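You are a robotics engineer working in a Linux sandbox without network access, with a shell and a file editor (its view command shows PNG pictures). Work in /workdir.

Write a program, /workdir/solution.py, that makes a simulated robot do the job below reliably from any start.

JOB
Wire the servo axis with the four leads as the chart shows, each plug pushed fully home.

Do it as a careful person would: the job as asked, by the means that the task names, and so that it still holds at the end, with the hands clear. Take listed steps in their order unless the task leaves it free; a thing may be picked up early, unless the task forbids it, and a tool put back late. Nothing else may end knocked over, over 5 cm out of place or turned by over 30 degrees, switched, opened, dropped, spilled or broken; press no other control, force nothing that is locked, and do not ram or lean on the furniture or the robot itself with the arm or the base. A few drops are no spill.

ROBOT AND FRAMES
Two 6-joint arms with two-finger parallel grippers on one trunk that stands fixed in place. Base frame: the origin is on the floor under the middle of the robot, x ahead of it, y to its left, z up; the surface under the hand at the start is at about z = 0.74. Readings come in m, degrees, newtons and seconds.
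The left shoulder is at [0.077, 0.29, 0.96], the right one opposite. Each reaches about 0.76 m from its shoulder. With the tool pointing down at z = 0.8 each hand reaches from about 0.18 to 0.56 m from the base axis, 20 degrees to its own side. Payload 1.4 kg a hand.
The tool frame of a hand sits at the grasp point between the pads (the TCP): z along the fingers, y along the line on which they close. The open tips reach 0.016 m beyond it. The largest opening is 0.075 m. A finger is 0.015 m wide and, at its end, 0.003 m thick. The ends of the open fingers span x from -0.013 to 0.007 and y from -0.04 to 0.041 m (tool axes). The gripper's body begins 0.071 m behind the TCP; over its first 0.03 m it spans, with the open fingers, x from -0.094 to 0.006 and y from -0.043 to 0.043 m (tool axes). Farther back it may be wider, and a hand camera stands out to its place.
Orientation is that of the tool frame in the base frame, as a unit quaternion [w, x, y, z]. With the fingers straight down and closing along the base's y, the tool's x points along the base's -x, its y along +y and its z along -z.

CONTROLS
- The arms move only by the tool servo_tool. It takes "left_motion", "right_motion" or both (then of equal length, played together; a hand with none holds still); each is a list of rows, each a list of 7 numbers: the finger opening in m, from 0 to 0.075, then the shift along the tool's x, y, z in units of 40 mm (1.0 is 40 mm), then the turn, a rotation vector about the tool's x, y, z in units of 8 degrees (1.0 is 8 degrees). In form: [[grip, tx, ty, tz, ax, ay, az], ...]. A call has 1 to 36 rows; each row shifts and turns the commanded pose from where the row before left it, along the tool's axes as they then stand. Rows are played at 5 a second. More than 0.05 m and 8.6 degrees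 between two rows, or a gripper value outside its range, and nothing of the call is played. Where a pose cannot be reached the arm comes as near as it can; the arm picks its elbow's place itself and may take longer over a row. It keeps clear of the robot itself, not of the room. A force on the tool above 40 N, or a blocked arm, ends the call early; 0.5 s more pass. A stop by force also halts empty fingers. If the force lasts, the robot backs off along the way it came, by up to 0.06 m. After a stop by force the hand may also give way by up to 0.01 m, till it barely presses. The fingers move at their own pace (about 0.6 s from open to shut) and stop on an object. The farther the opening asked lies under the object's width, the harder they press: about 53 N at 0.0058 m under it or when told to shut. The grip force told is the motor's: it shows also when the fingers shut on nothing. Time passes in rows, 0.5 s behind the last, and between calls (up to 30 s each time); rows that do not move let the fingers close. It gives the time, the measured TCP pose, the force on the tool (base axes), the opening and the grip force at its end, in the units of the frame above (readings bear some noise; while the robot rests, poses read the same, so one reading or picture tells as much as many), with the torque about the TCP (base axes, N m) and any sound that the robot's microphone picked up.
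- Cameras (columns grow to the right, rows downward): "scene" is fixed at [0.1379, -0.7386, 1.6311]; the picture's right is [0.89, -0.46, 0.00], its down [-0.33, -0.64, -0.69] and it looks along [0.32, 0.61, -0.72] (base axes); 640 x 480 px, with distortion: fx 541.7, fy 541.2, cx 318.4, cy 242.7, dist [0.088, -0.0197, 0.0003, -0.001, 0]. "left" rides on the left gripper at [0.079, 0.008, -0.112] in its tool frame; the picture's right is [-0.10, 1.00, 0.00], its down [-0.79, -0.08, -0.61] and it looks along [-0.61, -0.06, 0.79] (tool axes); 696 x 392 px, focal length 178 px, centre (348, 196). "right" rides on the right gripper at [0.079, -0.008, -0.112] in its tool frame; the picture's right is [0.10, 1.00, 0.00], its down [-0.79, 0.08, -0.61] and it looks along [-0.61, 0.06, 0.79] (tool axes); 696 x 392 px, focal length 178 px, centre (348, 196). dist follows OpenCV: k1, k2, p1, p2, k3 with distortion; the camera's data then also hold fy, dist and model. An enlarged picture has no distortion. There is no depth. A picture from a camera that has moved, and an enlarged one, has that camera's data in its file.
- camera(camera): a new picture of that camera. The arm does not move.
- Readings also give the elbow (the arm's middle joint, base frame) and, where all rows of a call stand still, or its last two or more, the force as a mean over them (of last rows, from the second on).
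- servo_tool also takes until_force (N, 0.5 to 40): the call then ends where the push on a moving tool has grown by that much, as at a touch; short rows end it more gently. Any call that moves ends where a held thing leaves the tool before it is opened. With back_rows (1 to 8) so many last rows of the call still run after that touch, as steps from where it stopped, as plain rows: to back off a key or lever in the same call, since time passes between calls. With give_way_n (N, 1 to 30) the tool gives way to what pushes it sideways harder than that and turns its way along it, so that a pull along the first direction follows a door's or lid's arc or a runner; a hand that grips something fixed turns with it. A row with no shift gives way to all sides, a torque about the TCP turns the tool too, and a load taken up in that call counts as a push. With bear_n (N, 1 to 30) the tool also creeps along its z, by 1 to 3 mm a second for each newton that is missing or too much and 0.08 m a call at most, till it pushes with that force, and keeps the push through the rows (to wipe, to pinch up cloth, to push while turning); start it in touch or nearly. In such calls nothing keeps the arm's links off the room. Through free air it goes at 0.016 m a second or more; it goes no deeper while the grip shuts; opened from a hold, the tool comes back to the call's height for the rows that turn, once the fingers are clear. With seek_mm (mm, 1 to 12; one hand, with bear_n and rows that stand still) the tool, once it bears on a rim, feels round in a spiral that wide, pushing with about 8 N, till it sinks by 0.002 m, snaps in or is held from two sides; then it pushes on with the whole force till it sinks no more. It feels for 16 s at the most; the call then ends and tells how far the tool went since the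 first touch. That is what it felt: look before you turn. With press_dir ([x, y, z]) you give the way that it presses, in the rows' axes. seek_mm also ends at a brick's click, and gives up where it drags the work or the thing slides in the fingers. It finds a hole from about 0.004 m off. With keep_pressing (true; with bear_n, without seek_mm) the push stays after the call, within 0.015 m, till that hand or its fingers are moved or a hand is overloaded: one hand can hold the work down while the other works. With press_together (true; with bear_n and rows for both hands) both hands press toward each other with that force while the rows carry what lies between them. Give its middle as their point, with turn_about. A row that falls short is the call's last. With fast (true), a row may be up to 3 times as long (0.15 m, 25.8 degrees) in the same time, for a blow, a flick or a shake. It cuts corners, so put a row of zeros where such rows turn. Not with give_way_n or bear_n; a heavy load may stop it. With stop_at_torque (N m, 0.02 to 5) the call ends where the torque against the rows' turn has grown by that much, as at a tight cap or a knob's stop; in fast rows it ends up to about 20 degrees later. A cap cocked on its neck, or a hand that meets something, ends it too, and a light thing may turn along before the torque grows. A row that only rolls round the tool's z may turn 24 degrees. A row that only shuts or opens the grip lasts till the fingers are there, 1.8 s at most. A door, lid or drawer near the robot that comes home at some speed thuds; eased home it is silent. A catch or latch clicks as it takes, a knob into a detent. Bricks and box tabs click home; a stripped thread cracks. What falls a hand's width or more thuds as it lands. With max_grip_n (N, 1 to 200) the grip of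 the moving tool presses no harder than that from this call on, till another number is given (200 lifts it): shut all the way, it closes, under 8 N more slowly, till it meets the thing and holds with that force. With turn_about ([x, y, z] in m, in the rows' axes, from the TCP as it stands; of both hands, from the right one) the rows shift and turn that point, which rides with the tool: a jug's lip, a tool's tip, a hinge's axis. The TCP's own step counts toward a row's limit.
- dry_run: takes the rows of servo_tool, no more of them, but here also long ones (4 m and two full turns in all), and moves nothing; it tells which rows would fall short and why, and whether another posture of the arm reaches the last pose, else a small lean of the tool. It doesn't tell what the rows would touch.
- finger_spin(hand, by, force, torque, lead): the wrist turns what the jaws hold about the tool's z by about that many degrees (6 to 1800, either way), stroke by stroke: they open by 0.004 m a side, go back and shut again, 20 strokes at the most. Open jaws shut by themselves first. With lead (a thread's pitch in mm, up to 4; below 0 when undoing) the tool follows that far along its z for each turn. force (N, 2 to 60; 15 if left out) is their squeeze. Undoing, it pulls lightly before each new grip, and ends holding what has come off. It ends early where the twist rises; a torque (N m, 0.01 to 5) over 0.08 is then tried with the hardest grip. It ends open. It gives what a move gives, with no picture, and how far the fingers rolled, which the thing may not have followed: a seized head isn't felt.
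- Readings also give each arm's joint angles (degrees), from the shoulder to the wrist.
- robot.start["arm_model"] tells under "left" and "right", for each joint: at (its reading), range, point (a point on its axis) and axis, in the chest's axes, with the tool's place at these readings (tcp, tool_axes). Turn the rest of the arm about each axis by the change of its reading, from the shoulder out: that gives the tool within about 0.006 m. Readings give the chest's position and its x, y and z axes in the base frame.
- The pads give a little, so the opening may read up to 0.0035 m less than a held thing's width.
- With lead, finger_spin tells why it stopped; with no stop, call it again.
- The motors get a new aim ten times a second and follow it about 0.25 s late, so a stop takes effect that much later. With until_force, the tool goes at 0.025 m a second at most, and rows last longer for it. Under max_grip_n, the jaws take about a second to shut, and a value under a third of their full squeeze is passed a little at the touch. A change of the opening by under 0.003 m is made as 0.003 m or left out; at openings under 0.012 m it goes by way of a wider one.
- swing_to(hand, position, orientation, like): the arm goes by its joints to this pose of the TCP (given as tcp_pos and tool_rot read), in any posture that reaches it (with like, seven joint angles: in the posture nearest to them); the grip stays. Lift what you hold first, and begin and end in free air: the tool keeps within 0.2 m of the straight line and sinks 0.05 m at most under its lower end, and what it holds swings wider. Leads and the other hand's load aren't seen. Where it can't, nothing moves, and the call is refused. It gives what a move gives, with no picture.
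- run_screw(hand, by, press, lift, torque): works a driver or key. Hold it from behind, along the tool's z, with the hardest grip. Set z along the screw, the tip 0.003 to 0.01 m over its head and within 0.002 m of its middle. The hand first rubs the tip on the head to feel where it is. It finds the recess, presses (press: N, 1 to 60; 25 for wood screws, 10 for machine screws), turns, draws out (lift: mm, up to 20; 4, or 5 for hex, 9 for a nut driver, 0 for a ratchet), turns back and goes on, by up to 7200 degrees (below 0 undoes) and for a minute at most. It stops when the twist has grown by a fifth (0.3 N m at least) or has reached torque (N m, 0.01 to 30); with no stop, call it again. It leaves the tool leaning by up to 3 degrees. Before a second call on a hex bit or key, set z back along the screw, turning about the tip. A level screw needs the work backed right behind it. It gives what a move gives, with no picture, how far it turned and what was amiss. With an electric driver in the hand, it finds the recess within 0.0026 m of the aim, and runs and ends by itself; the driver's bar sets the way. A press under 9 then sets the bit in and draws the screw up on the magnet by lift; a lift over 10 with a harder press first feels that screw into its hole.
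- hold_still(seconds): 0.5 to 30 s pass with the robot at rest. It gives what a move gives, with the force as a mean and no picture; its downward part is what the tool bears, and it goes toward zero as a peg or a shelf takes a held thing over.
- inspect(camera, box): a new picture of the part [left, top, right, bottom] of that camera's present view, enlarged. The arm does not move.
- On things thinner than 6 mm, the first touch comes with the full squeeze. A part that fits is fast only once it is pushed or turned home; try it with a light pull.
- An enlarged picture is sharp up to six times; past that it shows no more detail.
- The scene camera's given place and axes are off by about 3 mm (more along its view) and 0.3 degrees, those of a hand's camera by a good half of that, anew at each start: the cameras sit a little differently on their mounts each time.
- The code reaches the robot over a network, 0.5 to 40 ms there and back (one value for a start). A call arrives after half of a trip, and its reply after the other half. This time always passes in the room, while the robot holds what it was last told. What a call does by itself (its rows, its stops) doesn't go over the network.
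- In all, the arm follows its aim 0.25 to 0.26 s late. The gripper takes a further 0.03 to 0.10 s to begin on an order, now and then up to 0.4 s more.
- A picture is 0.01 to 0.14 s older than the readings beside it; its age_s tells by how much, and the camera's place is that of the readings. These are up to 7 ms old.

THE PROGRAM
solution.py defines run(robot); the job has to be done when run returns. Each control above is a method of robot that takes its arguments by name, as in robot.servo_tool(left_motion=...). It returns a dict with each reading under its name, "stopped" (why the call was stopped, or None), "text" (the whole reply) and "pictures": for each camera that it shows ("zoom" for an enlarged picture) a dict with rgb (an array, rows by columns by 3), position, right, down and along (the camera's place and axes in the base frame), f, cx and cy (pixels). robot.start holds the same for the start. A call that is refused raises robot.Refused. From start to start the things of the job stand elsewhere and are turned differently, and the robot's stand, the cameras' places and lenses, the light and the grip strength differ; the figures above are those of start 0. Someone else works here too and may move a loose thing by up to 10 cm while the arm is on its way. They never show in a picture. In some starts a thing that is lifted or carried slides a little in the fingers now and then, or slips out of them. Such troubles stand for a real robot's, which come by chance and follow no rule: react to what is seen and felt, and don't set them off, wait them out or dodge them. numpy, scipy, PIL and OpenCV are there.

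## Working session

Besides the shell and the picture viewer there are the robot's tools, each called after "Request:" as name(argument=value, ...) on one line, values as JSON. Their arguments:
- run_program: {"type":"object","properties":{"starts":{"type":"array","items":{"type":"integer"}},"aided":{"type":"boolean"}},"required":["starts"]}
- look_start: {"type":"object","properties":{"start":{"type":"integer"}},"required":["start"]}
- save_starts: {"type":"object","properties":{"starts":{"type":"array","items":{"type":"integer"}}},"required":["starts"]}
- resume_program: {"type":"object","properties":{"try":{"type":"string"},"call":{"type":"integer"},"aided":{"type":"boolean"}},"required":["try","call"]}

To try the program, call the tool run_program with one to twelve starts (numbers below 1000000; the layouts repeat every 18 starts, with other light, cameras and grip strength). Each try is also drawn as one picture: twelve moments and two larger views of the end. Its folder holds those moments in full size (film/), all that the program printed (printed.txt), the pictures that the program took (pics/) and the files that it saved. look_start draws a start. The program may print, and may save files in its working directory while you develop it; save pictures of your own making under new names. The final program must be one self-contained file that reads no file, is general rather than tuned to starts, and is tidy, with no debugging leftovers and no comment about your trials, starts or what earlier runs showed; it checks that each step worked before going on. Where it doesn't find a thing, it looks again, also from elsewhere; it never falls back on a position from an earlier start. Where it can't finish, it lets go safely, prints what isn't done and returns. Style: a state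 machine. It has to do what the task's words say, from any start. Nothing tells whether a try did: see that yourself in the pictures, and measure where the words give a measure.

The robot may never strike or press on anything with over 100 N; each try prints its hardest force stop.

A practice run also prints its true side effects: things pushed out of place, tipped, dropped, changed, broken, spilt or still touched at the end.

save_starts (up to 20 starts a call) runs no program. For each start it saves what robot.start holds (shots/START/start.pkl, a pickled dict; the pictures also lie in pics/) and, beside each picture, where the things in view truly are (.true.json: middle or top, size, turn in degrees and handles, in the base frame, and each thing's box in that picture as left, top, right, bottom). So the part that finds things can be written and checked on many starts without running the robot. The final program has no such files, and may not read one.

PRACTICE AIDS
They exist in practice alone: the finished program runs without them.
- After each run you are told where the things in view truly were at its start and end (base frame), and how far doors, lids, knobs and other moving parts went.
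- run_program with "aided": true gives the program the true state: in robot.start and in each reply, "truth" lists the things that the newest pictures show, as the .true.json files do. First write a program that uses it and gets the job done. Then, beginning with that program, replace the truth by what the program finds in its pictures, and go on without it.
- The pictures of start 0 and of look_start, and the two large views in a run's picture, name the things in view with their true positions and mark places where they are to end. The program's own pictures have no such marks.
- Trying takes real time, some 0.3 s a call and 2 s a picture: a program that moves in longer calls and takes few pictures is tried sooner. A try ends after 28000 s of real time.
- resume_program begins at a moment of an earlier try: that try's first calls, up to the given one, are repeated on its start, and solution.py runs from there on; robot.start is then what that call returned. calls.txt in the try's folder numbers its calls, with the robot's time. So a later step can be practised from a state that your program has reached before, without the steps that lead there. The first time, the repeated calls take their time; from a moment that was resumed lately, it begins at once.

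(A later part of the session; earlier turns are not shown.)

```bash
cd /workdir && sed -n 420,713p src/70_job.py
```

```text
        A plug that has to be laid down time and again goes where its lead is stretched out, to uncurl it.
        """
        socket, end = self.socket, self.row_end
        if self.towing:
            places = [(-0.15, end, 0.17, 90)]
        elif socket.twin.done:
            places = [(-0.09, socket.twin.y, 0.15, 30), (-0.07, socket.twin.y, 0.23, 70), (-0.13, socket.twin.y, 0.18, 45)]
        else:
            places = [(-0.08, socket.y, 0.12, 15), (-0.07, end, 0.03, 30), (0.08, end, 0.13, 0)]
        x, y, aside, heading = places[len(socket.layings) // 2 % len(places)]
        return x, y + self.outward * aside, self.outward * heading * DEG

    def is_free(self, x, y, heading):
        """Whether a plug may be laid there: within its lead's length, and beside other plugs and loops."""
        middle = carry(self.panel @ pose([x, y, -SOCKET_HEIGHT], level(heading)), self.kind.middle)
        low, high = sorted((y, y - 0.08 * np.sin(heading)))
        loops = [sorted((socket.y, socket.twin.y)) for socket in self.sockets if socket.done and socket.twin.done]
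        return (all(high < right - 0.045 or low > left + 0.045 for right, left in loops)
                and all(math.dist(middle, place) > 0.045 for place in self.clutter)
                and not (self.socket.twin.done and math.hypot(x, y - self.socket.twin.y) > 0.26))

    def grounded(self, tool):
        """The pose straight under the tool's in which the plug or an open finger all but touches the table."""
        lowest = np.r_[self.load, [[0, side * self.grasp.opening / 2, 0.016] for side in (-1, 1)]]
        return raised(tool, TABLE_Z + 1.5 * MM - carry(tool, lowest)[:, 2].min())

    def layings(self):
        """Ways to lay the held plug down, best first: the place, the plug's pose and the tool's pose."""
        arm, kind, best = self.arm, self.kind, self.resting_place()
        rolls = np.radians((55, -55) if self.grasp.on_side else (0, 15, -15)) * (-1) ** len(self.socket.layings)
        choices = grid(np.arange(-0.06, 0.05, 0.02), np.arange(-0.12, 0.13, 0.04), np.arange(-120, 91, 30) * DEG, rolls)
        choices = sorted(choices, key=lambda choice: np.sum(
            np.abs(choice - (0, 0, 0, rolls[0])) / (0.02, 0.05, 40 * DEG, np.ptp(rolls) / 3)))
        tilt = -np.arcsin(self.held[2, 0])
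        hand = self.held @ pose(axes=turn([0, tilt - np.clip(tilt, -15 * DEG, 46 * DEG), 0]))
        for again in [Grasp(kind, False, tilt) for tilt in (46, 10) if not self.towing] + [None]:
            for *change, roll in choices:
                place = best + np.multiply(change, (1, 1, self.outward))
                if again and any(math.hypot(*(place - old) * (1, 1, 0.06)) < 0.035 for old in self.socket.layings[-2:]):
                    continue
                flat = self.panel @ pose([*place[:2], kind.height / 2 - SOCKET_HEIGHT], level(place[2]))
                goal = self.grounded(flat @ pose(axes=level(0, 0, roll)) @ hand)
                if (self.is_free(*place) and freedom(self.room, arm, goal, self.grasp.opening) > 0.3
                        and (again is None or freedom(self.room, arm, flat @ again.tool, again.opening) > 0.8)):
                    yield place, flat, goal

    def put_down(self):
        """Lay the plug flat on the free table, where it can be taken again from behind."""
        arm = self.arm
        for _, (place, flat, goal) in zip(range(6), self.layings()):
            if self.go(raised(goal, 0.025), pace=0.025, lowest=TRAVEL_Z - 0.04):
                arm.move(raised(arm.aim, goal[2, 3] - arm.tool[2, 3]), pace=0.008)
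                self.plug, self.laid = flat, not self.towing
                if self.towing:
                    self.socket.tows += 1
                    return self.let_go
                self.socket.layings.append(place)
                if len(self.socket.layings) > 4:
                    return self.setback(self.shift_grip, "the plug had to be laid down again")
                return self.shift_grip
            if arm.reading("grip_width") < self.grasp.width / 2:
                break
        if freedom(self.room, arm, self.grounded(arm.aim), self.grasp.opening) > 0:
            self.go(self.grounded(arm.aim), lowest=0, pace=0.01)
        return self.setback(self.let_go, "the plug did not get to the free table")

    def shift_grip(self):
        """Swing the hand behind the plug, with the fingers so little apart that its lead cannot turn it.

        A lead that rises behind the plug is pushed by the hand and spoils the grip; a steeper hand clears it.
        """
        tilt = 33 if len(self.socket.layings) % 3 != 1 and self.grasp.direct and not well_held(self.held, 40) else 46
        arm, grasp = self.arm, Grasp(self.kind, False, tilt, play=3)
        plug = arm.tool @ inverse(self.held)
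        plug = pose([*plug[:2, 3], self.plug[2, 3]], level(heading_of(plug)))
        if (self.grasp.on_side or self.grasp.backward or self.misfits or self.socket.setbacks >= SETBACKS
                or arm is not self.socket.plugger or freedom(self.room, arm, plug @ grasp.tool, grasp.opening) <= 0):
            return self.let_go
        arm.grip(grasp.opening)
        self.held, self.grasp, self.plug = None, Grasp(self.kind, False, tilt), plug
        if not (arm.move(arm.aim @ inverse(arm.tool) @ plug @ grasp.tool, pace=0.02) and arm.settle(plug @ grasp.tool, 1.5 * MM, 3)):
            return self.setback(self.let_go, "the hand did not get behind the plug")
        return self.grip

    def plan_pinch(self, goal):
        """A place on the cable and a way to take it: near the plug, or else where the cable leads farthest off."""
        def rank(spot):
            if self.plug is None:
                return -math.dist(spot[:3, 3], goal)
            return abs(math.dist(spot[:3, 3], carry(self.plug, [-self.kind.length, 0, 0])) - 0.04)

        pinches = [grasp for grasp in Grasp.all(CABLE, False) if not grasp.direct and grasp.cost < 5.5]
        for spot in sorted(self.cables, key=rank):
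            if math.dist(spot[:3, 3], goal) > 0.03 and all(math.dist(spot[:3, 3], old) > 0.02 for old in self.failed_pinches):
                spot[2, 3] = TABLE_Z + CABLE.height / 2
                if grasp := best_grasp(self.room, self.arm, spot, pinches, least=0.7):
                    return spot, grasp
        return None, None

    def drag(self):
        """Where no plug can be taken, pinch the cable and draw it some way toward the free table."""
        arm, self.towing, self.laid = self.arm, not self.socket.twin.done, False
        goal = carry(self.panel, [*self.resting_place()[:2], -SOCKET_HEIGHT])
        spot, grasp = self.plan_pinch(goal)
        if grasp is None:
            self.failed_pinches, self.failed_grasps = [], []
            return self.setback(self.find, "no cable to take hold of")
        self.grasp, arm.opening, place = grasp, grasp.opening, spot[:3, 3]
        self.failed_pinches.append(place)
        if not self.hover(raised(spot @ grasp.tool, HOVER)):
            return self.setback(self.drag, "no way to the cable")
        near = Ground(arm.look(place, 3), self.kind, self.room, place, 0.0, MM, CABLE.height).cable_spots()
        shift = min((each[:3, 3] - place for each in near), key=np.linalg.norm, default=np.zeros(3))
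        target = pose(shift) @ spot @ grasp.tool
        if not (freedom(self.room, arm, target, arm.opening) > 0 and self.come_down(target) and 1.2 * MM < arm.grip(0.0) < 0.01):
            return self.setback(self.let_go, "the fingers did not close on the cable")
        way = (goal - place) * (1, 1, 0)
        for length in (0.1, 0.07, 0.04):
            end = pose(way * min(1, length / np.linalg.norm(way))) @ raised(arm.aim, 0.012)
            if freedom(self.room, arm, end, arm.opening) > 0:
                if self.go(end, lowest=end[2, 3], pace=0.01, until_force=12):
                    self.failed_pinches, self.failed_grasps = [], []
                break
        return self.let_go

    # ---- states: plugging in

    def room_to_push(self):
        """How deep the hand, as it holds the plug, has room to push it in; 0 if that is too little.

        Where the lead keeps spoiling the grip, part of the way will do: in the socket the plug can be taken better.
        """
        def has_room(depth):
            return freedom(self.room, self.arm, self.home @ pose([depth - self.kind.nose, 0, 0]) @ self.held,
                           self.grasp.parting) > 0

        if not (self.arm is self.socket.plugger and self.grasp.direct and well_held(self.held) and has_room(-STANDOFF)):
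            return 0
        return next(filter(has_room, [self.kind.nose] + [5 * MM] * (len(self.socket.layings) > 1)), 0)

    def carry_over(self):
        """Bring the plug before its socket."""
        goal = self.home @ pose([-self.kind.nose - STANDOFF, 0, 0]) @ self.held
        if not self.go(goal, pace=0.02, lowest=TRAVEL_Z - 0.02):
            return self.setback(self.put_down if self.see_held() else self.let_go, "the plug did not get to the socket")
        return self.align

    def hand_for(self, tip):
        """The tool's pose that holds the plug straight with its tip at that place in the socket's frame."""
        return self.mouth @ pose(np.subtract(tip, [self.kind.nose, 0, 0])) @ self.held

    def pressing(self, forces):
        """Rows that press the plug, where it is, with these forces in the socket's axes."""
        forces = [self.mouth[:3, :3] @ (force if np.ndim(force) else [force, 0, 0]) for force in forces]
        return self.arm.pressing(self.anchor, forces, carry(self.anchor @ inverse(self.held), [0, 0, 0]))

    def peck(self, anchor):
        """Run the plug up to the pose in one even move, lean on it lightly, and see where its tip is."""
        arm, axis = self.arm, self.mouth[:3, 0]
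        rows = [arm.aim] if self.anchor is None else self.pressing([TOUCH / 2, 0])
        self.anchor = anchor
        start = pose(-RUN_UP * axis) @ anchor
        rows += line(rows[-1], start, pace=0.008) + line(start, anchor, pace=0.003)
        arm.play(rows + self.pressing(TOUCH * np.array([0, 0.25, 0.5, 0.75, 1, 1, 1])))
        return self.see_mouth(6)

    def align(self):
        """Look at the plug in the hand and at the socket before it."""
        if not self.see_held():
            return self.setback(self.let_go, "the plug has slipped out")
        self.entered = False
        if self.misfits >= 2 or self.socket.setbacks >= SETBACKS:
            return self.setback(self.put_down, "the plug has to be taken anew")
        if not self.room_to_push():
            return self.setback(self.put_down, "the plug has slid in the fingers")
        if self.see_mouth(15) is None:
            return self.setback(self.put_down, "the socket cannot be made out")
        return self.enter

    def enter(self):
        """Touch the panel above the socket to learn its depth, then try for the mouth till the nose sinks in."""
        self.anchor, self.entered, aim = None, True, np.array([2 * MM, 0, 9 * MM])
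        for socket in self.sockets:
            socket.checked &= socket.arm is not self.arm
        tip = self.peck(self.hand_for(aim))
        if tip is None or abs(tip[0]) > 8 * MM:
            return self.setback(self.back_off, "the panel is not where it was seen")
        sight = carry(self.held @ self.arm.mount, [0, 0, 0])
        self.held = pose(tip[0] * sight / sight[0]) @ self.held
        tip -= tip[0] * sight / sight[0]
        spots = grid(2, *[np.arange(-4, 4.1, 0.5)] * 2) * MM
        odds = 1 / (1 + (spots[:, 1] / (0.8 * MM)) ** 2 + (spots[:, 2] / (1.3 * MM)) ** 2) ** 2
        for attempt in range(PECKS):
            step = (aim - tip) * (0, 1, 1) * (0.6 if attempt else 1) + spots[np.argmax(odds)] - aim
            aim = spots[np.argmax(odds)]
            tip = self.peck(pose(self.mouth[:3, :3] @ step) @ self.anchor)
            if tip is None:
                break
            if tip[0] > 0.9 * MM:
                self.anchor = self.hand_for(tip * (1, 0.5, 0.5))
                return self.push
            odds *= 1 - 0.8 * np.exp(-np.sum((spots - tip)[:, 1:] ** 2, axis=1) / (1.2 * MM) ** 2)
        self.misfits += 1
        return self.setback(self.back_off, "the nose did not go in")

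    def push(self):
        """Push harder and harder, wiggling the plug so that it does not bind, till it snaps home.

        The hand rides up under the push, so the push slants down, the more the higher the hand is seen to be.
        """
        slant, first = np.array([1, 0, -0.2]), None
        self.link.heard("snap")
        for force in PUSHES:
            ramp = [step * slant for step in np.arange(TOUCH, force, 4.5)]
            sway, angles = (3.5, np.arange(24) * 15 * DEG) if force < 15 else (2.5, np.arange(12) * 30 * DEG)
            wiggle = [force * slant + sway * np.array([0, np.sin(2 * angle), np.sin(3 * angle)]) for angle in angles]
            played = self.arm.play(self.pressing(ramp + wiggle + [force * slant] + ramp[::-1] + [TOUCH * slant] * 2))
            tip = self.see_mouth(8 if played else 20)
            if tip is None:
                break
            self.anchor = self.hand_for(tip * (1, 0.3, 0.3))
            if self.link.heard("snap") or (force > 20 and tip[0] > self.kind.nose - 0.8 * MM):
                return self.release
            if 0 < self.room_to_push() <= min(tip[0], 5 * MM):
                return self.release
            if not played or (force > 10 and tip[0] < 2 * MM):
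                break
            first = tip if first is None else first
            slant = np.clip(slant - (tip - first) * (0, 0.08, 0.12) / MM, (1, -0.25, -0.6), (1, 0.25, 0))
        return self.setback(self.back_off, "the plug did not snap home")

    def back_off(self):
        """Draw the plug back from the panel for another try; if it sticks in the socket, leave it there."""
        self.misfits += 1
        self.arm.play(self.pressing([TOUCH / 2, 0, -3, -6, -9, -9, -9, -6]))
        tip = self.see_mouth(20)
        if tip is not None and tip[0] > 3 * MM and math.hypot(*tip[1:]) < 4 * MM:
            self.anchor = self.hand_for(tip * (1, 0.3, 0.3))
            return self.release
        self.arm.move(self.hand_for([-STANDOFF, 0, 0]), pace=0.012)
        return self.align

    def release(self):
        """Open the fingers and draw them back and up."""
        arm = self.arm
        arm.play(self.pressing([TOUCH, 10, 12, 12, 12, 8, 4, 2, 1]))
        arm.grip(self.grasp.parting)
        self.held = None
        arm.move(pose(-0.02 * self.panel[:3, 0]) @ raised(self.anchor, 0.05), pace=0.01)
        return self.check

    def check(self):
        """Look whether the plug sits right against the panel."""
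        socket, kind, self.entered = self.socket, self.kind, False
        half = np.array([kind.width, kind.height]) / 2 + MM
        self.room.put(socket.name, self.home, (-kind.length - 0.01, *-half), (0, *half))
        proud = self.see_seat()
        if proud is None:
            socket.done = True
            return self.setback(self.check, "the socket cannot be made out")
        socket.done = socket.checked = proud < 0.9 * MM
        if socket.done:
            return self.choose
        self.room.drop(socket.name)
        if proud > kind.nose + 2 * MM:
            return self.setback(self.choose, "the plug has come out")
        self.plug = self.mouth @ pose([-proud, 0, 0])
        return self.setback(self.regrip, "the plug is not fully home")

    def regrip(self):
        """Take hold again of a plug that stands out of its socket."""
        self.use(self.socket.plugger)
        arm, self.grasp, self.towing, self.entered = self.arm, Grasp(self.kind, False, 46, play=10), False, True
        arm.opening, target = self.grasp.opening, self.plug @ self.grasp.tool
        if (not (self.hover(raised(target, HOVER)) and self.come_down(target))
                or abs(arm.grip(0.0) - self.grasp.width) > 3.5 * MM):
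            return self.setback(self.let_go, "the fingers did not close on the plug")
        self.held = self.grasp.held
        self.see_held()
        self.anchor = arm.tool
        return self.push

    def finish(self):
        """Take the hands away and say what is not done."""
        self.park()
        for socket in self.sockets:
            if not socket.checked:
                print(f"Not done: the {socket.kind.name} lead was not seen home in {socket.name}.")
        return None


def run(robot):
    Wiring(robot).run()
```

```bash
cd /workdir && cat src/50_arm.py src/60_plan.py src/45_room.py; cat dev/devlog.py dev/sm.py dev/tr.sh dev/p2.py
```

```text
# ---------------------------------------------------------------- the arms

class Link:
    """The line to the robot; keeps its newest readings and the sounds that it picked up."""

    def __init__(self, robot):
        self.robot, self.readings, self.sounds = robot, robot.start, ""

    def call(self, control, **arguments):
        reply = getattr(self.robot, control)(**arguments)
        if "left_tcp_pos" in reply:
            self.readings = reply
        self.sounds += reply.get("heard") or ""
        return reply

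    def heard(self, sound):
        """Whether that sound has come since it was last asked for."""
        before, self.sounds = self.sounds, self.sounds.replace(sound, "")
        return sound in before


class Arm:
    """One arm with its gripper and camera. Its poses are true ones, as far as it is calibrated."""

    def __init__(self, link, side):
        start = link.robot.start
        self.link, self.side = link, side
        self.sign = 1 if side == "left" else -1
        chest = pose(start["chest position"], np.array(start["chest axes"]).T)
        self.kinematics = Kinematics(start["arm_model"][side], chest)
        self.lens = View(start["pictures"][side])
        self.mount = self.given_mount = inverse(self.read_tool) @ self.lens.camera
        self.balance = np.ones(3)
        self.command, self.posture = self.read_tool, self.angles
        self.opening = self.reading("grip_width")

    def reading(self, name):
        return self.link.readings[f"{self.side}_{name}"]

    @property
    def read_tool(self):
        w, x, y, z = self.reading("tool_rot")
        return pose(self.reading("tcp_pos"), Rotation.from_quat([x, y, z, w]).as_matrix())

    @property
    def angles(self):
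        return np.radians(self.reading("joint angles"))[self.kinematics.used]

    @property
    def tool(self):
        return inverse(self.kinematics.misreading(self.angles)) @ self.read_tool

    @property
    def aim(self):
        return inverse(self.kinematics.misreading(self.posture)) @ self.command

    @property
    def camera(self):
        return self.tool @ self.mount

    @property
    def span(self):
        """How far apart the fingers are or are about to be."""
        return round(max(self.opening, self.reading("grip_width")), 3)

    def look(self, at, zoom):
        """A picture from the hand, enlarged about that point."""
        size = self.lens.size / zoom
        corner = np.clip(self.lens.pixels(inverse(self.camera), at) - size / 2, 0, self.lens.size - size)
        box = [int(round(v)) for v in (*corner, *(corner + size))]
        view = View(self.link.call("inspect", camera=self.side, box=box)["pictures"]["zoom"], self.balance)
        view.camera = self.camera
        return view

    def row(self, target):
        posture = self.kinematics.solve(target, self.posture)
        if posture is not None:
            self.posture = posture
        command = self.kinematics.misreading(self.posture) @ target
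        step = inverse(self.command) @ command
        shift, spin = step[:3, 3] / 0.04, turn_vector(step) / (8 * DEG)
        row = np.round(np.r_[shift, spin] / max(1.0, np.linalg.norm(shift) / 1.2, np.linalg.norm(spin) / 1.05), 3)
        self.command = rigid(self.command @ pose(0.04 * row[:3], turn(8 * DEG * row[3:])))
        return [float(np.clip(self.opening, 0, 0.075)), *row.tolist()]

    def catch_up(self):
        """Rows are relative, so the command kept here drifts from the robot's. Mend that at rest in free air."""
        self.command = blend(self.command, self.read_tool, 0.15)

    def play(self, targets, rest=0, **options):
        """Go through the poses, one a row; False if the robot stopped on the way."""
        targets = list(targets) + list(targets[-1:]) * rest
        for first in range(0, len(targets), 36):
            before = self.command, self.posture
            rows = [self.row(target) for target in targets[first:first + 36]]
            try:
                reply = self.link.call("servo_tool", **{f"{self.side}_motion": rows}, **options)
            except self.link.robot.Refused:
                self.command, self.posture = before
                return False
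            if reply["stopped"] or "out of reach" in reply["text"]:
                self.command, self.posture = self.read_tool, self.angles
                return False
        return True

    def move(self, *waypoints, pace=0.02, rest=1, **options):
        """Go through the poses in straight lines, at most pace metres a row."""
        return self.play(line(self.aim, *waypoints, pace=pace), rest, **options)

    def grip(self, opening, **options):
        self.opening = opening
        self.play([self.aim], rest=2, **options)
        return self.reading("grip_width")

    def settle(self, target, tolerance, tries=4):
        """Bring the soft arm to the pose, by aiming beyond it by what it lacks."""
        for _ in range(tries):
            distance, angle = gap(self.tool, target)
            if distance < tolerance and angle < 0.7 * DEG + 5 * tolerance:
                return True
            aim = blend(self.aim, self.aim @ inverse(self.tool) @ target, 1.0 if distance > 2 * MM else 0.7)
            if gap(aim, target)[0] > 0.015 or not self.move(aim, pace=0.008):
                return False
        return gap(self.tool, target)[0] < 2 * tolerance

    def pressing(self, anchor, forces, at):
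        """Poses to aim at in order to stay at the anchor while pressing with these forces at that point."""
        angles = self.kinematics.solve(anchor, self.angles)
        angles = self.angles if angles is None else angles
        return [self.kinematics.shift(angles, self.kinematics.lead(angles, force, at)) @ anchor for force in forces]


class Calibration:
    """Finds the panel's place, and each arm's joint offsets, camera mount and footing, from sightings."""

    SPREAD = np.r_[np.full(6, 2.5 * DEG), spread_of(1.8, 0.2), spread_of(2.5, 0.7)]

    def __init__(self, arms):
        self.arms, self.sightings, self.unknowns = arms, [], None

    @property
    def panel(self):
        x, y, heading = self.unknowns[:3]
        return pose([x, y, TABLE_Z + SOCKET_HEIGHT], level(heading))

    def add(self, arm, seen, points):
        """Take in the panel's pose in the arm's camera, and the points on it that bore this out."""
        if self.unknowns is None:
            first = arm.camera @ seen
            self.unknowns = np.r_[first[:2, 3], heading_of(first), np.zeros(len(self.SPREAD) * len(self.arms))]
        middle = pose(points.mean(axis=0))
        self.sightings.append((arm, arm.angles, arm.read_tool, middle, seen @ middle))
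        fit = least_squares(self.misses, self.unknowns, loss="soft_l1", f_scale=2, x_scale=0.01, max_nfev=12)
        self.misses(fit.x)

    def misses(self, unknowns):
        self.unknowns = unknowns
        own = unknowns[3:].reshape(len(self.arms), -1)
        for arm, values in zip(self.arms, own):
            arm.kinematics.offsets = values[:6]
            arm.mount = arm.given_mount @ pose(values[6:9], turn(values[9:12]))
            shoulder = pose(arm.kinematics.points[0])
            arm.kinematics.footing = shoulder @ pose(values[12:15], turn(values[15:])) @ inverse(shoulder)
        misses, panel = [(own / self.SPREAD).ravel()], self.panel
        for arm, angles, read, middle, seen in self.sightings:
            error = inverse(arm.kinematics.misreading(angles) @ panel @ middle) @ read @ arm.mount @ seen
            misses.append(np.r_[error[:3, 3], cv2.Rodrigues(error[:3, :3])[0].ravel()] / spread_of(1.0, 0.35))
        return np.concatenate(misses)


# ---------------------------------------------------------------- planning

TRAVEL_Z = TABLE_Z + 0.1
HOVER = 0.035
CABLE = SimpleNamespace(width=4.5 * MM, height=4.5 * MM, length=0.0)


def freedom(room, arm, target, opening):
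    """How much room the arm has at the pose: above 1 is ample, under 0 it cannot be there."""
    clear = room.clearance(target, opening)
    angles = arm.kinematics.posture(target) if clear > 0 else None
    if angles is None:
        return -1.0
    return min(min(clear, room.wrist_clearance(arm.kinematics, angles)) / (8 * MM),
               (arm.kinematics.margin(angles) - 3 * DEG) / (8 * DEG))


def route(room, arm, goal, load, lowest, pace):
    """Poses, one a row, that take the hand clear of everything to the goal; None if there are none."""
    kinematics, start = arm.kinematics, arm.aim
    least = min(8 * MM, *(room.clearance(end, arm.span, load) - 2 * MM for end in (start, goal)))
    margin = min(2 * DEG, kinematics.margin(arm.posture) - 0.5 * DEG)

    def passable(poses):
        angles = arm.posture
        for target in poses:
            angles = kinematics.solve(target, angles)
            if (angles is None or kinematics.margin(angles) < margin or room.clearance(target, arm.span, load) < least
                    or room.wrist_clearance(kinematics, angles) < min(least, 0)):
                return False
        return True

    def lifts(frame, height):
        """Poses at that height above the frame: straight up, drawn toward the shoulder, or away from it."""
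        rise, toward = height - frame[2, 3], (kinematics.points[0] - frame[:3, 3]) * (1, 1, 0)
        if rise <= 0:
            return [frame]
        poses = (pose(share * rise * toward / np.linalg.norm(toward)) @ raised(frame, rise) for share in (0, 0.6, -0.8))
        return [each for each in poses if kinematics.posture(each) is not None]

    def swing(first, second):
        ends = [kinematics.posture(end) for end in (first, second)]
        if ends[0] is None or ends[1] is None:
            return None
        count = 2 + int(np.abs(ends[1] - ends[0]).max() / (3 * DEG))
        return [kinematics.forward(angles)[0] for angles in np.linspace(*ends, count)]

    for height in max(lowest, min(start[2, 3], goal[2, 3])) + np.array([0, 0.04, 0.08, 0.14]):
        for first, second in itertools.product(lifts(start, height), lifts(goal, height)):
            poses = line(start, first, first, second, second, goal, pace=pace)
            if passable(poses):
                return poses
            between = swing(first, second)
            if between and passable(poses := line(start, first, *between, second, goal, pace=pace)):
                return poses
    return None


class Grasp:
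    """A way to take a plug by its sides. Tilted far enough toward the nose, the hand can plug it in."""

    TILTS = (46, 42, 25, 10, -5, -20)

    def __init__(self, kind, on_side, tilt, lean=0, yaw=0, backward=False, play=18):
        self.kind, self.on_side, self.backward = kind, on_side, backward
        self.manner = tilt, lean, yaw, backward, play
        self.width, height = (kind.height, kind.width) if on_side else (kind.width, kind.height)
        self.direct = tilt > 30 and not (yaw or backward or on_side)
        self.cost = 3 * (not self.direct) + backward + abs(lean) / 10 + abs(yaw) / 12 + (18 - play) / 10
        self.cost += (46 - tilt) / 15 if self.direct else abs(tilt - 10) / 60
        tilt, lean, yaw = np.radians([tilt, lean, yaw])
        self.opening = round(self.width + (play + 24 * abs(np.sin(yaw)) + 10 * abs(np.sin(lean))) * MM, 3)
        tip = [np.interp(tilt / DEG, (33, 42), (-24, -18.5)) * MM if self.direct else -kind.length / 2, 0,
               (0.8 + 6 * abs(np.sin(tilt))) * MM + self.opening / 2.5 * abs(np.sin(lean)) - height / 2]
        self.parting = round(self.width + 9 * MM, 3)
        self.tool, self.held = (
            pose(tip, tool_axes(yaw * share + np.pi * backward, tilt, lean * share)) @ pose([0, 0, -0.016])
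            for share in (1, 0))

    @classmethod
    def all(cls, kind, on_side):
        return sorted((cls(kind, on_side, tilt, lean, yaw, backward, play)
                       for tilt in cls.TILTS for lean in (0, -12, 12) for yaw in (0, -14, 14, -28, 28)
                       for backward in (False, True) for play in (18, 10)), key=lambda grasp: grasp.cost)


def squared(held):
    """The tool's pose in a held plug's frame, as the flat pads make it: centred and without yaw or lean."""
    tip, across = carry(held, [0, 0, 0.016]), np.sign(held[1, 1])
    along = held[:3, 2] * (1, 0, 1) / np.hypot(held[0, 2], held[2, 2])
    return pose(tip * (1, 0, 1), np.c_[np.cross([0, across, 0], along), [0, across, 0], along]) @ pose([0, 0, -0.016])


def well_held(held, tilt=22):
    """Whether a plug that is held like that lies square between the pads, with the fingers tilted at least so far."""
    return held[1, 1] > np.cos(6 * DEG) and np.arctan2(held[0, 2], -held[2, 2]) > tilt * DEG


def best_grasp(room, arm, plug, grasps, least=0.0):
    """Of the grasps, sorted by cost, the one that is cheapest when a lack of room is counted in too."""
    best = (np.inf, None)
    for grasp in grasps:
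        if grasp.cost >= best[0]:
            break
        tool = plug @ grasp.tool
        free = freedom(room, arm, tool, grasp.opening)
        if free > least:
            free = min(free, freedom(room, arm, raised(tool, HOVER), grasp.opening), 1)
        blind = room.hides((raised(tool, HOVER) @ arm.mount)[:3, 3], carry(plug, [-grasp.kind.length, 0, 0]))
        if free > least and grasp.cost + 2 * (1 - free) + blind < best[0]:
            best = (grasp.cost + 2 * (1 - free) + blind, grasp)
    return best[1]


def vantage(room, arm, point, distance, heading, tilts):
    """Tool poses, from about that heading, in which the hand's camera sees the point past the fingers."""
    sight = arm.mount @ pose(distance * np.array([0, -np.sin(22 * DEG), np.cos(22 * DEG)]))
    for swing in np.radians([0, -25, 25, -50, 50, -80, 80]):
        for tilt in np.radians(tilts):
            axes = tool_axes(heading + swing, tilt)
            target = pose(point - axes @ sight[:3, 3], axes)
            if freedom(room, arm, target, arm.span) > 0.5 and not room.hides((target @ arm.mount)[:3, 3], point):
                yield target
                break


# ---------------------------------------------------------------- the room

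def hand_balls(opening):
    """The gripper and its camera as balls in the tool frame; the radii allow for the pose's errors."""
    balls = [(x, y, z, 0) for x in np.linspace(-94, 6, 5) for y in (-43, -20, 20, 43) for z in (-62, -101)]
    balls += [(-44, 0, -130, 30), (20, 0, -122, 10), (50, 0, -122, 10), (88, -8, -124, 18), (88, 8, -124, 18)]
    for z in (16, 8, 0, -10, -20, -33, -47, -60):
        front, thickness = np.interp(z, (-47, 16), (-94, -6)), np.interp(z, (-55, 16), (24, 3))
        balls += [(x, side * (opening / 2 / MM + y), z, 0) for x in np.linspace(front, 6.5, 2 + int(-front // 25))
                  for y in (0, thickness) for side in (-1, 1)]
    balls = np.array(balls) * MM
    return balls[:, :3], balls[:, 3] + 1.5 * MM + 0.04 * np.linalg.norm(balls[:, :3] - [0, 0, 0.016], axis=1)


class Room:
    """The table, and the boxes that the hands keep clear of."""

    def __init__(self):
        self.boxes, self.hands = {}, {}
        self.put("robot's deck", np.eye(4), (-0.3, -0.6, 0.5), (0.15, 0.6, 0.88))
        self.put("robot's trunk", np.eye(4), (-0.3, -0.4, 0.5), (0.12, 0.4, 1.7))

    def put(self, name, frame, low, high):
        self.boxes[name] = inverse(frame), np.add(high, low) / 2, np.subtract(high, low) / 2

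    def drop(self, prefix):
        self.boxes = {name: value for name, value in self.boxes.items() if not name.startswith(prefix)}

    def distances(self, points):
        """How far each point is outside the nearest box."""
        frames, middles, halves = (np.array(values) for values in zip(*self.boxes.values()))
        local = points @ frames[:, :3, :3].transpose(0, 2, 1) + (frames[:, :3, 3] - middles)[:, None]
        beyond = np.abs(local) - halves[:, None]
        return np.min(np.linalg.norm(np.maximum(beyond, 0), axis=2) + np.minimum(beyond.max(axis=2), 0), axis=0)

    def clearance(self, tool, opening, load=()):
        """How far the hand and the points that it carries are from the boxes, and the hand from the table."""
        if opening not in self.hands:
            self.hands[opening] = hand_balls(opening)
        centres, radii = self.hands[opening]
        points = carry(tool, centres)
        above = np.where(centres[:, 2] > -0.025, 1.0, points[:, 2] - TABLE_Z)
        least = np.min(np.minimum(self.distances(points), above) - radii)
        return min(least, self.distances(carry(tool, load)).min() - 3 * MM) if len(load) else least

    def wrist_clearance(self, kinematics, angles):
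        joints = kinematics.forward(angles)[1]
        return self.distances(np.r_[joints[3:], [0.7 * joints[3] + 0.3 * joints[2]]]).min() - 0.055

    def hides(self, eye, points):
        """Which of the points the boxes hide from the eye."""
        hidden = np.zeros(np.shape(points)[:-1], bool)
        for frame, middle, half in self.boxes.values():
            start, rate = carry(frame, eye) - middle, (points - eye) @ frame[:3, :3].T + 1e-12
            near, far = (-start - np.sign(rate) * half) / rate, (-start + np.sign(rate) * half) / rate
            hidden |= np.maximum(near.max(axis=-1), 0) < np.minimum(far.min(axis=-1), 1)
        return hidden


import pickle, time as _time, traceback
np.set_printoptions(precision=1, suppress=True, linewidth=200)
LOG = []
NOTES = {}
TRACE = open('trace.txt', 'w', buffering=1)
T0 = _time.time()
import builtins
def say(*a): builtins.print(*a, file=TRACE)
def show(T): return f"{T[:3,3]*1000} {np.array([heading_of(T),np.arcsin(np.clip(T[2,0],-1,1)),np.arctan2(T[2,1],T[2,2])])/DEG}"
def hpr(T): return np.array([heading_of(T),np.arcsin(np.clip(T[2,0],-1,1)),np.arctan2(T[2,1],T[2,2])])/DEG
_call = Link.call
NPIC = [0]
def _logged(self, control, **k):
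    o = _call(self, control, **k)
    LOG.append(dict(name=control, args=k, out=o, readings={a: b for a, b in self.readings.items() if a not in ('pictures', 'truth', 'text', 'arm_model')}, notes=dict(NOTES)))
    extra = [l for l in o.get('text', '').split('\n') if l and not l.startswith(('stops so far', 'left_', 'right_', 'chest', 'time', 'right joints', 'left joints'))]
    if control == 'servo_tool' and (extra or o.get('stopped')): say('      !', N(), o.get('stopped'), str(extra)[:260])
    return o
Link.call = _logged
_look = Arm.look
def _looked(self, *a, **k):
    v = _look(self, *a, **k); LOG[-1].update(camera=v.camera, balance=self.balance, side=self.side, tool=self.tool, at=a[0]); return v
Arm.look = _looked
def truth_plugs(colour):
    for e in LOG[::-1]:
        if 'truth' in e['out']: return [(np.array(t['centre']) * 1000, (t['yaw'] + 270) % 360 - 180, t['tilt']) for t in e['out']['truth'] if t['name'] == colour + ' plug']
    return []
import io
SNAPS = {}
BASE = [0]
class _P(pickle.Pickler):
    def persistent_id(self, o):
        if isinstance(o, Link): return ('link',)
        if isinstance(o, Panel): return ('panel',)
        if isinstance(o, Kind): return ('kind', o.name)
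        if isinstance(o, type) and globals().get(o.__name__) is o and o.__module__ == Link.__module__: return ('class', o.__name__)
        if isinstance(o, np.ndarray) and o.size > 100000: return ('none',)
def freeze(w):
    f = io.BytesIO(); _P(f).dump(w.__dict__); return f.getvalue()
def thaw(blob, robot):
    link = Link(robot)
    class U(pickle.Unpickler):
        def persistent_load(self, p):
            return {'link': lambda: link, 'panel': Panel, 'kind': lambda: KINDS[p[1]], 'class': lambda: globals()[p[1]], 'none': lambda: None}[p[0]]()
    w = Wiring.__new__(Wiring); w.__dict__.update(U(io.BytesIO(blob)).load())
    for k, v in globals().get('FRESH', {}).items(): w.__dict__.setdefault(k, v)
    return w
def snap(w, name):
    SNAPS[N()] = (name, freeze(w), {a: b for a, b in w.link.readings.items() if a not in ('pictures', 'truth', 'arm_model')})
    pickle.dump(SNAPS, open('snaps.pkl', 'wb'))
def N(): return BASE[0] + len(LOG)
def _wrap(name, after=None, state=False):
    f = getattr(Wiring, name)
    def g(self, *a, **k):
        if state:
            if _time.time() - T0 > globals().get('WATCHDOG', 1900): raise RuntimeError('watchdog')
            snap(self, name)
            NOTES.update(state=name, socket=self.socket and self.socket.name, colour=self.socket and self.kind.name)
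            say(f"{name.upper()} {self.socket.name if self.socket else ''} call {N()} t={self.link.readings['time']:.0f} real={_time.time()-T0:.0f}")
        r = f(self, *a, **k)
        if after: after(self, r, *a)
        return r
    g.__name__ = name
    setattr(Wiring, name, g)
def _mid(self, F): return F @ pose([(self.kind.nose - self.kind.length) / 2, 0, 0])
def _plug(self, r, *a):
    LOG[-1].update(plug=r, place=a[0], expected=a[1] if len(a) > 1 else None)
    say('   plug', N(), None if r is None else show(_mid(self, r)), 'true', sorted(truth_plugs(self.kind.name), key=lambda t: np.linalg.norm(t[0] / 1000 - a[0]))[:1])
def _held(self, r, *a):
    LOG[-1].update(plug=self.arm.tool @ inverse(self.held)); h = self.held
    say('   held', N(), r, 'tip', carry(h, [0, 0, .016]) * 1000, 'tilt/yaw/lean', np.array([np.arctan2(h[0, 2], -h[2, 2]), np.arcsin(-h[0, 1]), np.arcsin(h[2, 1])]) / DEG, 'w', self.arm.reading('grip_width'), NOTES.get('clarity'))
def _mouth(self, r, *a):
    if r is not None: LOG[-1].update(plug=self.arm.tool @ inverse(self.held))
    say('   mouth', N(), None if r is None else r * 1000, hpr(inverse(self.mouth) @ self.arm.tool @ inverse(self.held)) if r is not None else '', 'F', np.array(self.arm.reading('wrist_force')), 'true', *[f'{t[0]} {t[1]:.0f} {t[2]}' for t in truth_plugs(self.kind.name) if t[0][2] > 775 and abs(t[0][1] - 1000 * self.arm.tool[1, 3]) < 25])
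SETS = []
def _set(self, r, *a): say('   SETBACK', a[1] if len(a) > 1 else ''); SETS.append(f"{self.socket.name}:{NOTES.get('state')}")
for _n in DEV_STATES if 'DEV_STATES' in globals() else 'survey choose reach grip let_go draw_out put_down carry_over align enter push back_off release finish drag check regrip shift_grip flatten'.split():
    if hasattr(Wiring, _n): _wrap(_n, state=True)
_wrap('find', lambda s, r: say('   grasp', s.grasp and s.grasp.manner, s.grasp and s.grasp.on_side, 'tow' if s.towing else '', 'true', truth_plugs(s.kind.name)), True)
_wrap('see_plug', _plug); _wrap('see_held', _held); _wrap('see_mouth', _mouth); _wrap('setback', _set)
_wrap('release', lambda s, r: say('   after', *[f'{t[0]} {t[1]:.0f} {t[2]}' for t in truth_plugs(s.kind.name)]))
_pb = proud_by
def proud_by(v, k, h):
    r = _pb(v, k, h); LOG[-1].update(plug=v.camera @ h @ pose([-r[0], 0, 0])); say('   proud', N(), round(r[0] * 1000, 2), round(float(r[1]), 2)); return r
_hp = held_plug
def held_plug(*a):
    r = _hp(*a); NOTES['clarity'] = round(float(r[1]), 2); return r
_print = print
def print(*a):
    if not str(a[0]).startswith('Not done'): return
    _print(*a)
_wrap('see_chart', lambda s, r: say('   chart', r and (show(r[0]), r[1]['green'])))
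_wrap('learn', lambda s, r, c, f: say('   sighting', len(f[1]), show(s.panel), np.abs(c.misses(c.unknowns)[-6:])))
_wrap('go', lambda s, r, *a: r or say('   no go', show(a[0])))
def run(robot):
    global T0; T0 = _time.time()
    if 'RESUME' in globals():
        name, blob, readings = pickle.load(open(f'/workdir/runs/{RESUME[0]}/snaps.pkl', 'rb'))[RESUME[1]]
        w = thaw(blob, robot); BASE[0] = RESUME[1]; name = RESUME[2] if len(RESUME) > 2 else name
        if 'left_tcp_pos' not in robot.start: w.link.readings = readings
        drift = np.abs(np.subtract(readings[w.arm.side + '_tcp_pos'], w.arm.reading('tcp_pos'))).max()
        say('resumed', name, 'drift', drift)
    else:
        w, name = Wiring(robot), 'survey'
    try:
        state = getattr(w, name)
        while state:
            state = state()
    except Exception:
        say(traceback.format_exc()); _print(traceback.format_exc()[-600:])
    finally:
        _print(f"done {sum(s.done for s in w.sockets)} real {_time.time()-T0:.0f}s setbacks {len(SETS)} {' '.join(x.split(':')[1] for x in SETS)[:150]}")
        for e in LOG:
            for p in (e['out'].get('pictures') or {}).values(): p['rgb'] = None
        pickle.dump(dict(start=robot.start, log=LOG, panel=w.panel, base=BASE[0]), open('log.pkl', 'wb'))
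# one line per socket: states with peck/push counts and setbacks
import sys,re,glob
for d in sorted(sum((glob.glob(f'/workdir/runs/{a}*') for a in sys.argv[1:]),[])):
    print(d.split('/')[-1]); out=''; cur=None; st=None; n=0
    for l in open(d+'/trace.txt'):
        m=re.match(r'([A-Z_]+) (.*) call (\d+) t=',l)
        if m:
            if st in('ENTER','PUSH'): out+=str(n)
            st,n=m.group(1),0
            if st in('CHOOSE','SURVEY','FINISH'): continue
            if m.group(2)!=cur and st!='CHECK': cur=m.group(2); out+=f'\n  {cur}@{m.group(3)}:'
            out+={'FIND':' F','REACH':'r','GRIP':'g','DRAW_OUT':'','CARRY_OVER':'','ALIGN':' a','ENTER':'E','PUSH':'P','RELEASE':' ok','CHECK':' c','LET_GO':'l','PUT_DOWN':'D','BACK_OFF':'b','SHIFT_GRIP':'S','DRAG':' DRAG','REGRIP':' REGRIP'}.get(st,st)
        elif l.startswith('   mouth'): n+=1
        elif l.startswith('   grasp') and ' tow ' in l: out+='t'
        elif l.startswith('   proud'): out+=l.split()[2]
        elif 'SETBACK' in l: out+='['+l.split('SETBACK')[1].strip().replace('the ','')[:28]+']'
        elif '      !' in l and 'snap' not in l: out+='<'+l.split(None,2)[2].strip()[:36]+'>'
        elif 'Traceback' in l: out+=' TRACEBACK'
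    print(out.replace(' c[socket cannot be made out]','').lstrip('\n'))
#!/bin/bash
# compact trace: dev/tr.sh RUN [from-call] [to-call]
python3 - "$@" <<'PY'
import sys,re
a=int(sys.argv[2]) if len(sys.argv)>2 else 0; b=int(sys.argv[3]) if len(sys.argv)>3 else 1e9; c=0
for l in open(f'/workdir/runs/{sys.argv[1]}/trace.txt'):
    m=re.search(r' call (\d+) t=',l)
    if m: c=int(m.group(1))
    if not a<=c<=b or 'sighting' in l: continue
    l=re.sub(r' t=\d+ real=\d+','',l.rstrip()); l=re.sub(r'array|\(|\)|,','',l); l=re.sub(r'\. ',' ',l); l=re.sub(r'\.\]',']',l); l=re.sub(r' +',' ',l).replace('[ ','[').replace(' ]',']').replace('tilt/yaw/lean ','')
    print(l[:170])
PY
RESUME=('030_start19',265)
WATCHDOG=330
_thaw=thaw
def thaw(b,r):
    w=_thaw(b,r); w.entered=False
    for s in w.sockets: s.plugger=getattr(s,'plugger',s.arm)
    w.sockets=[s for s in w.sockets if s.kind is w.kind or s.done]
    return w
```

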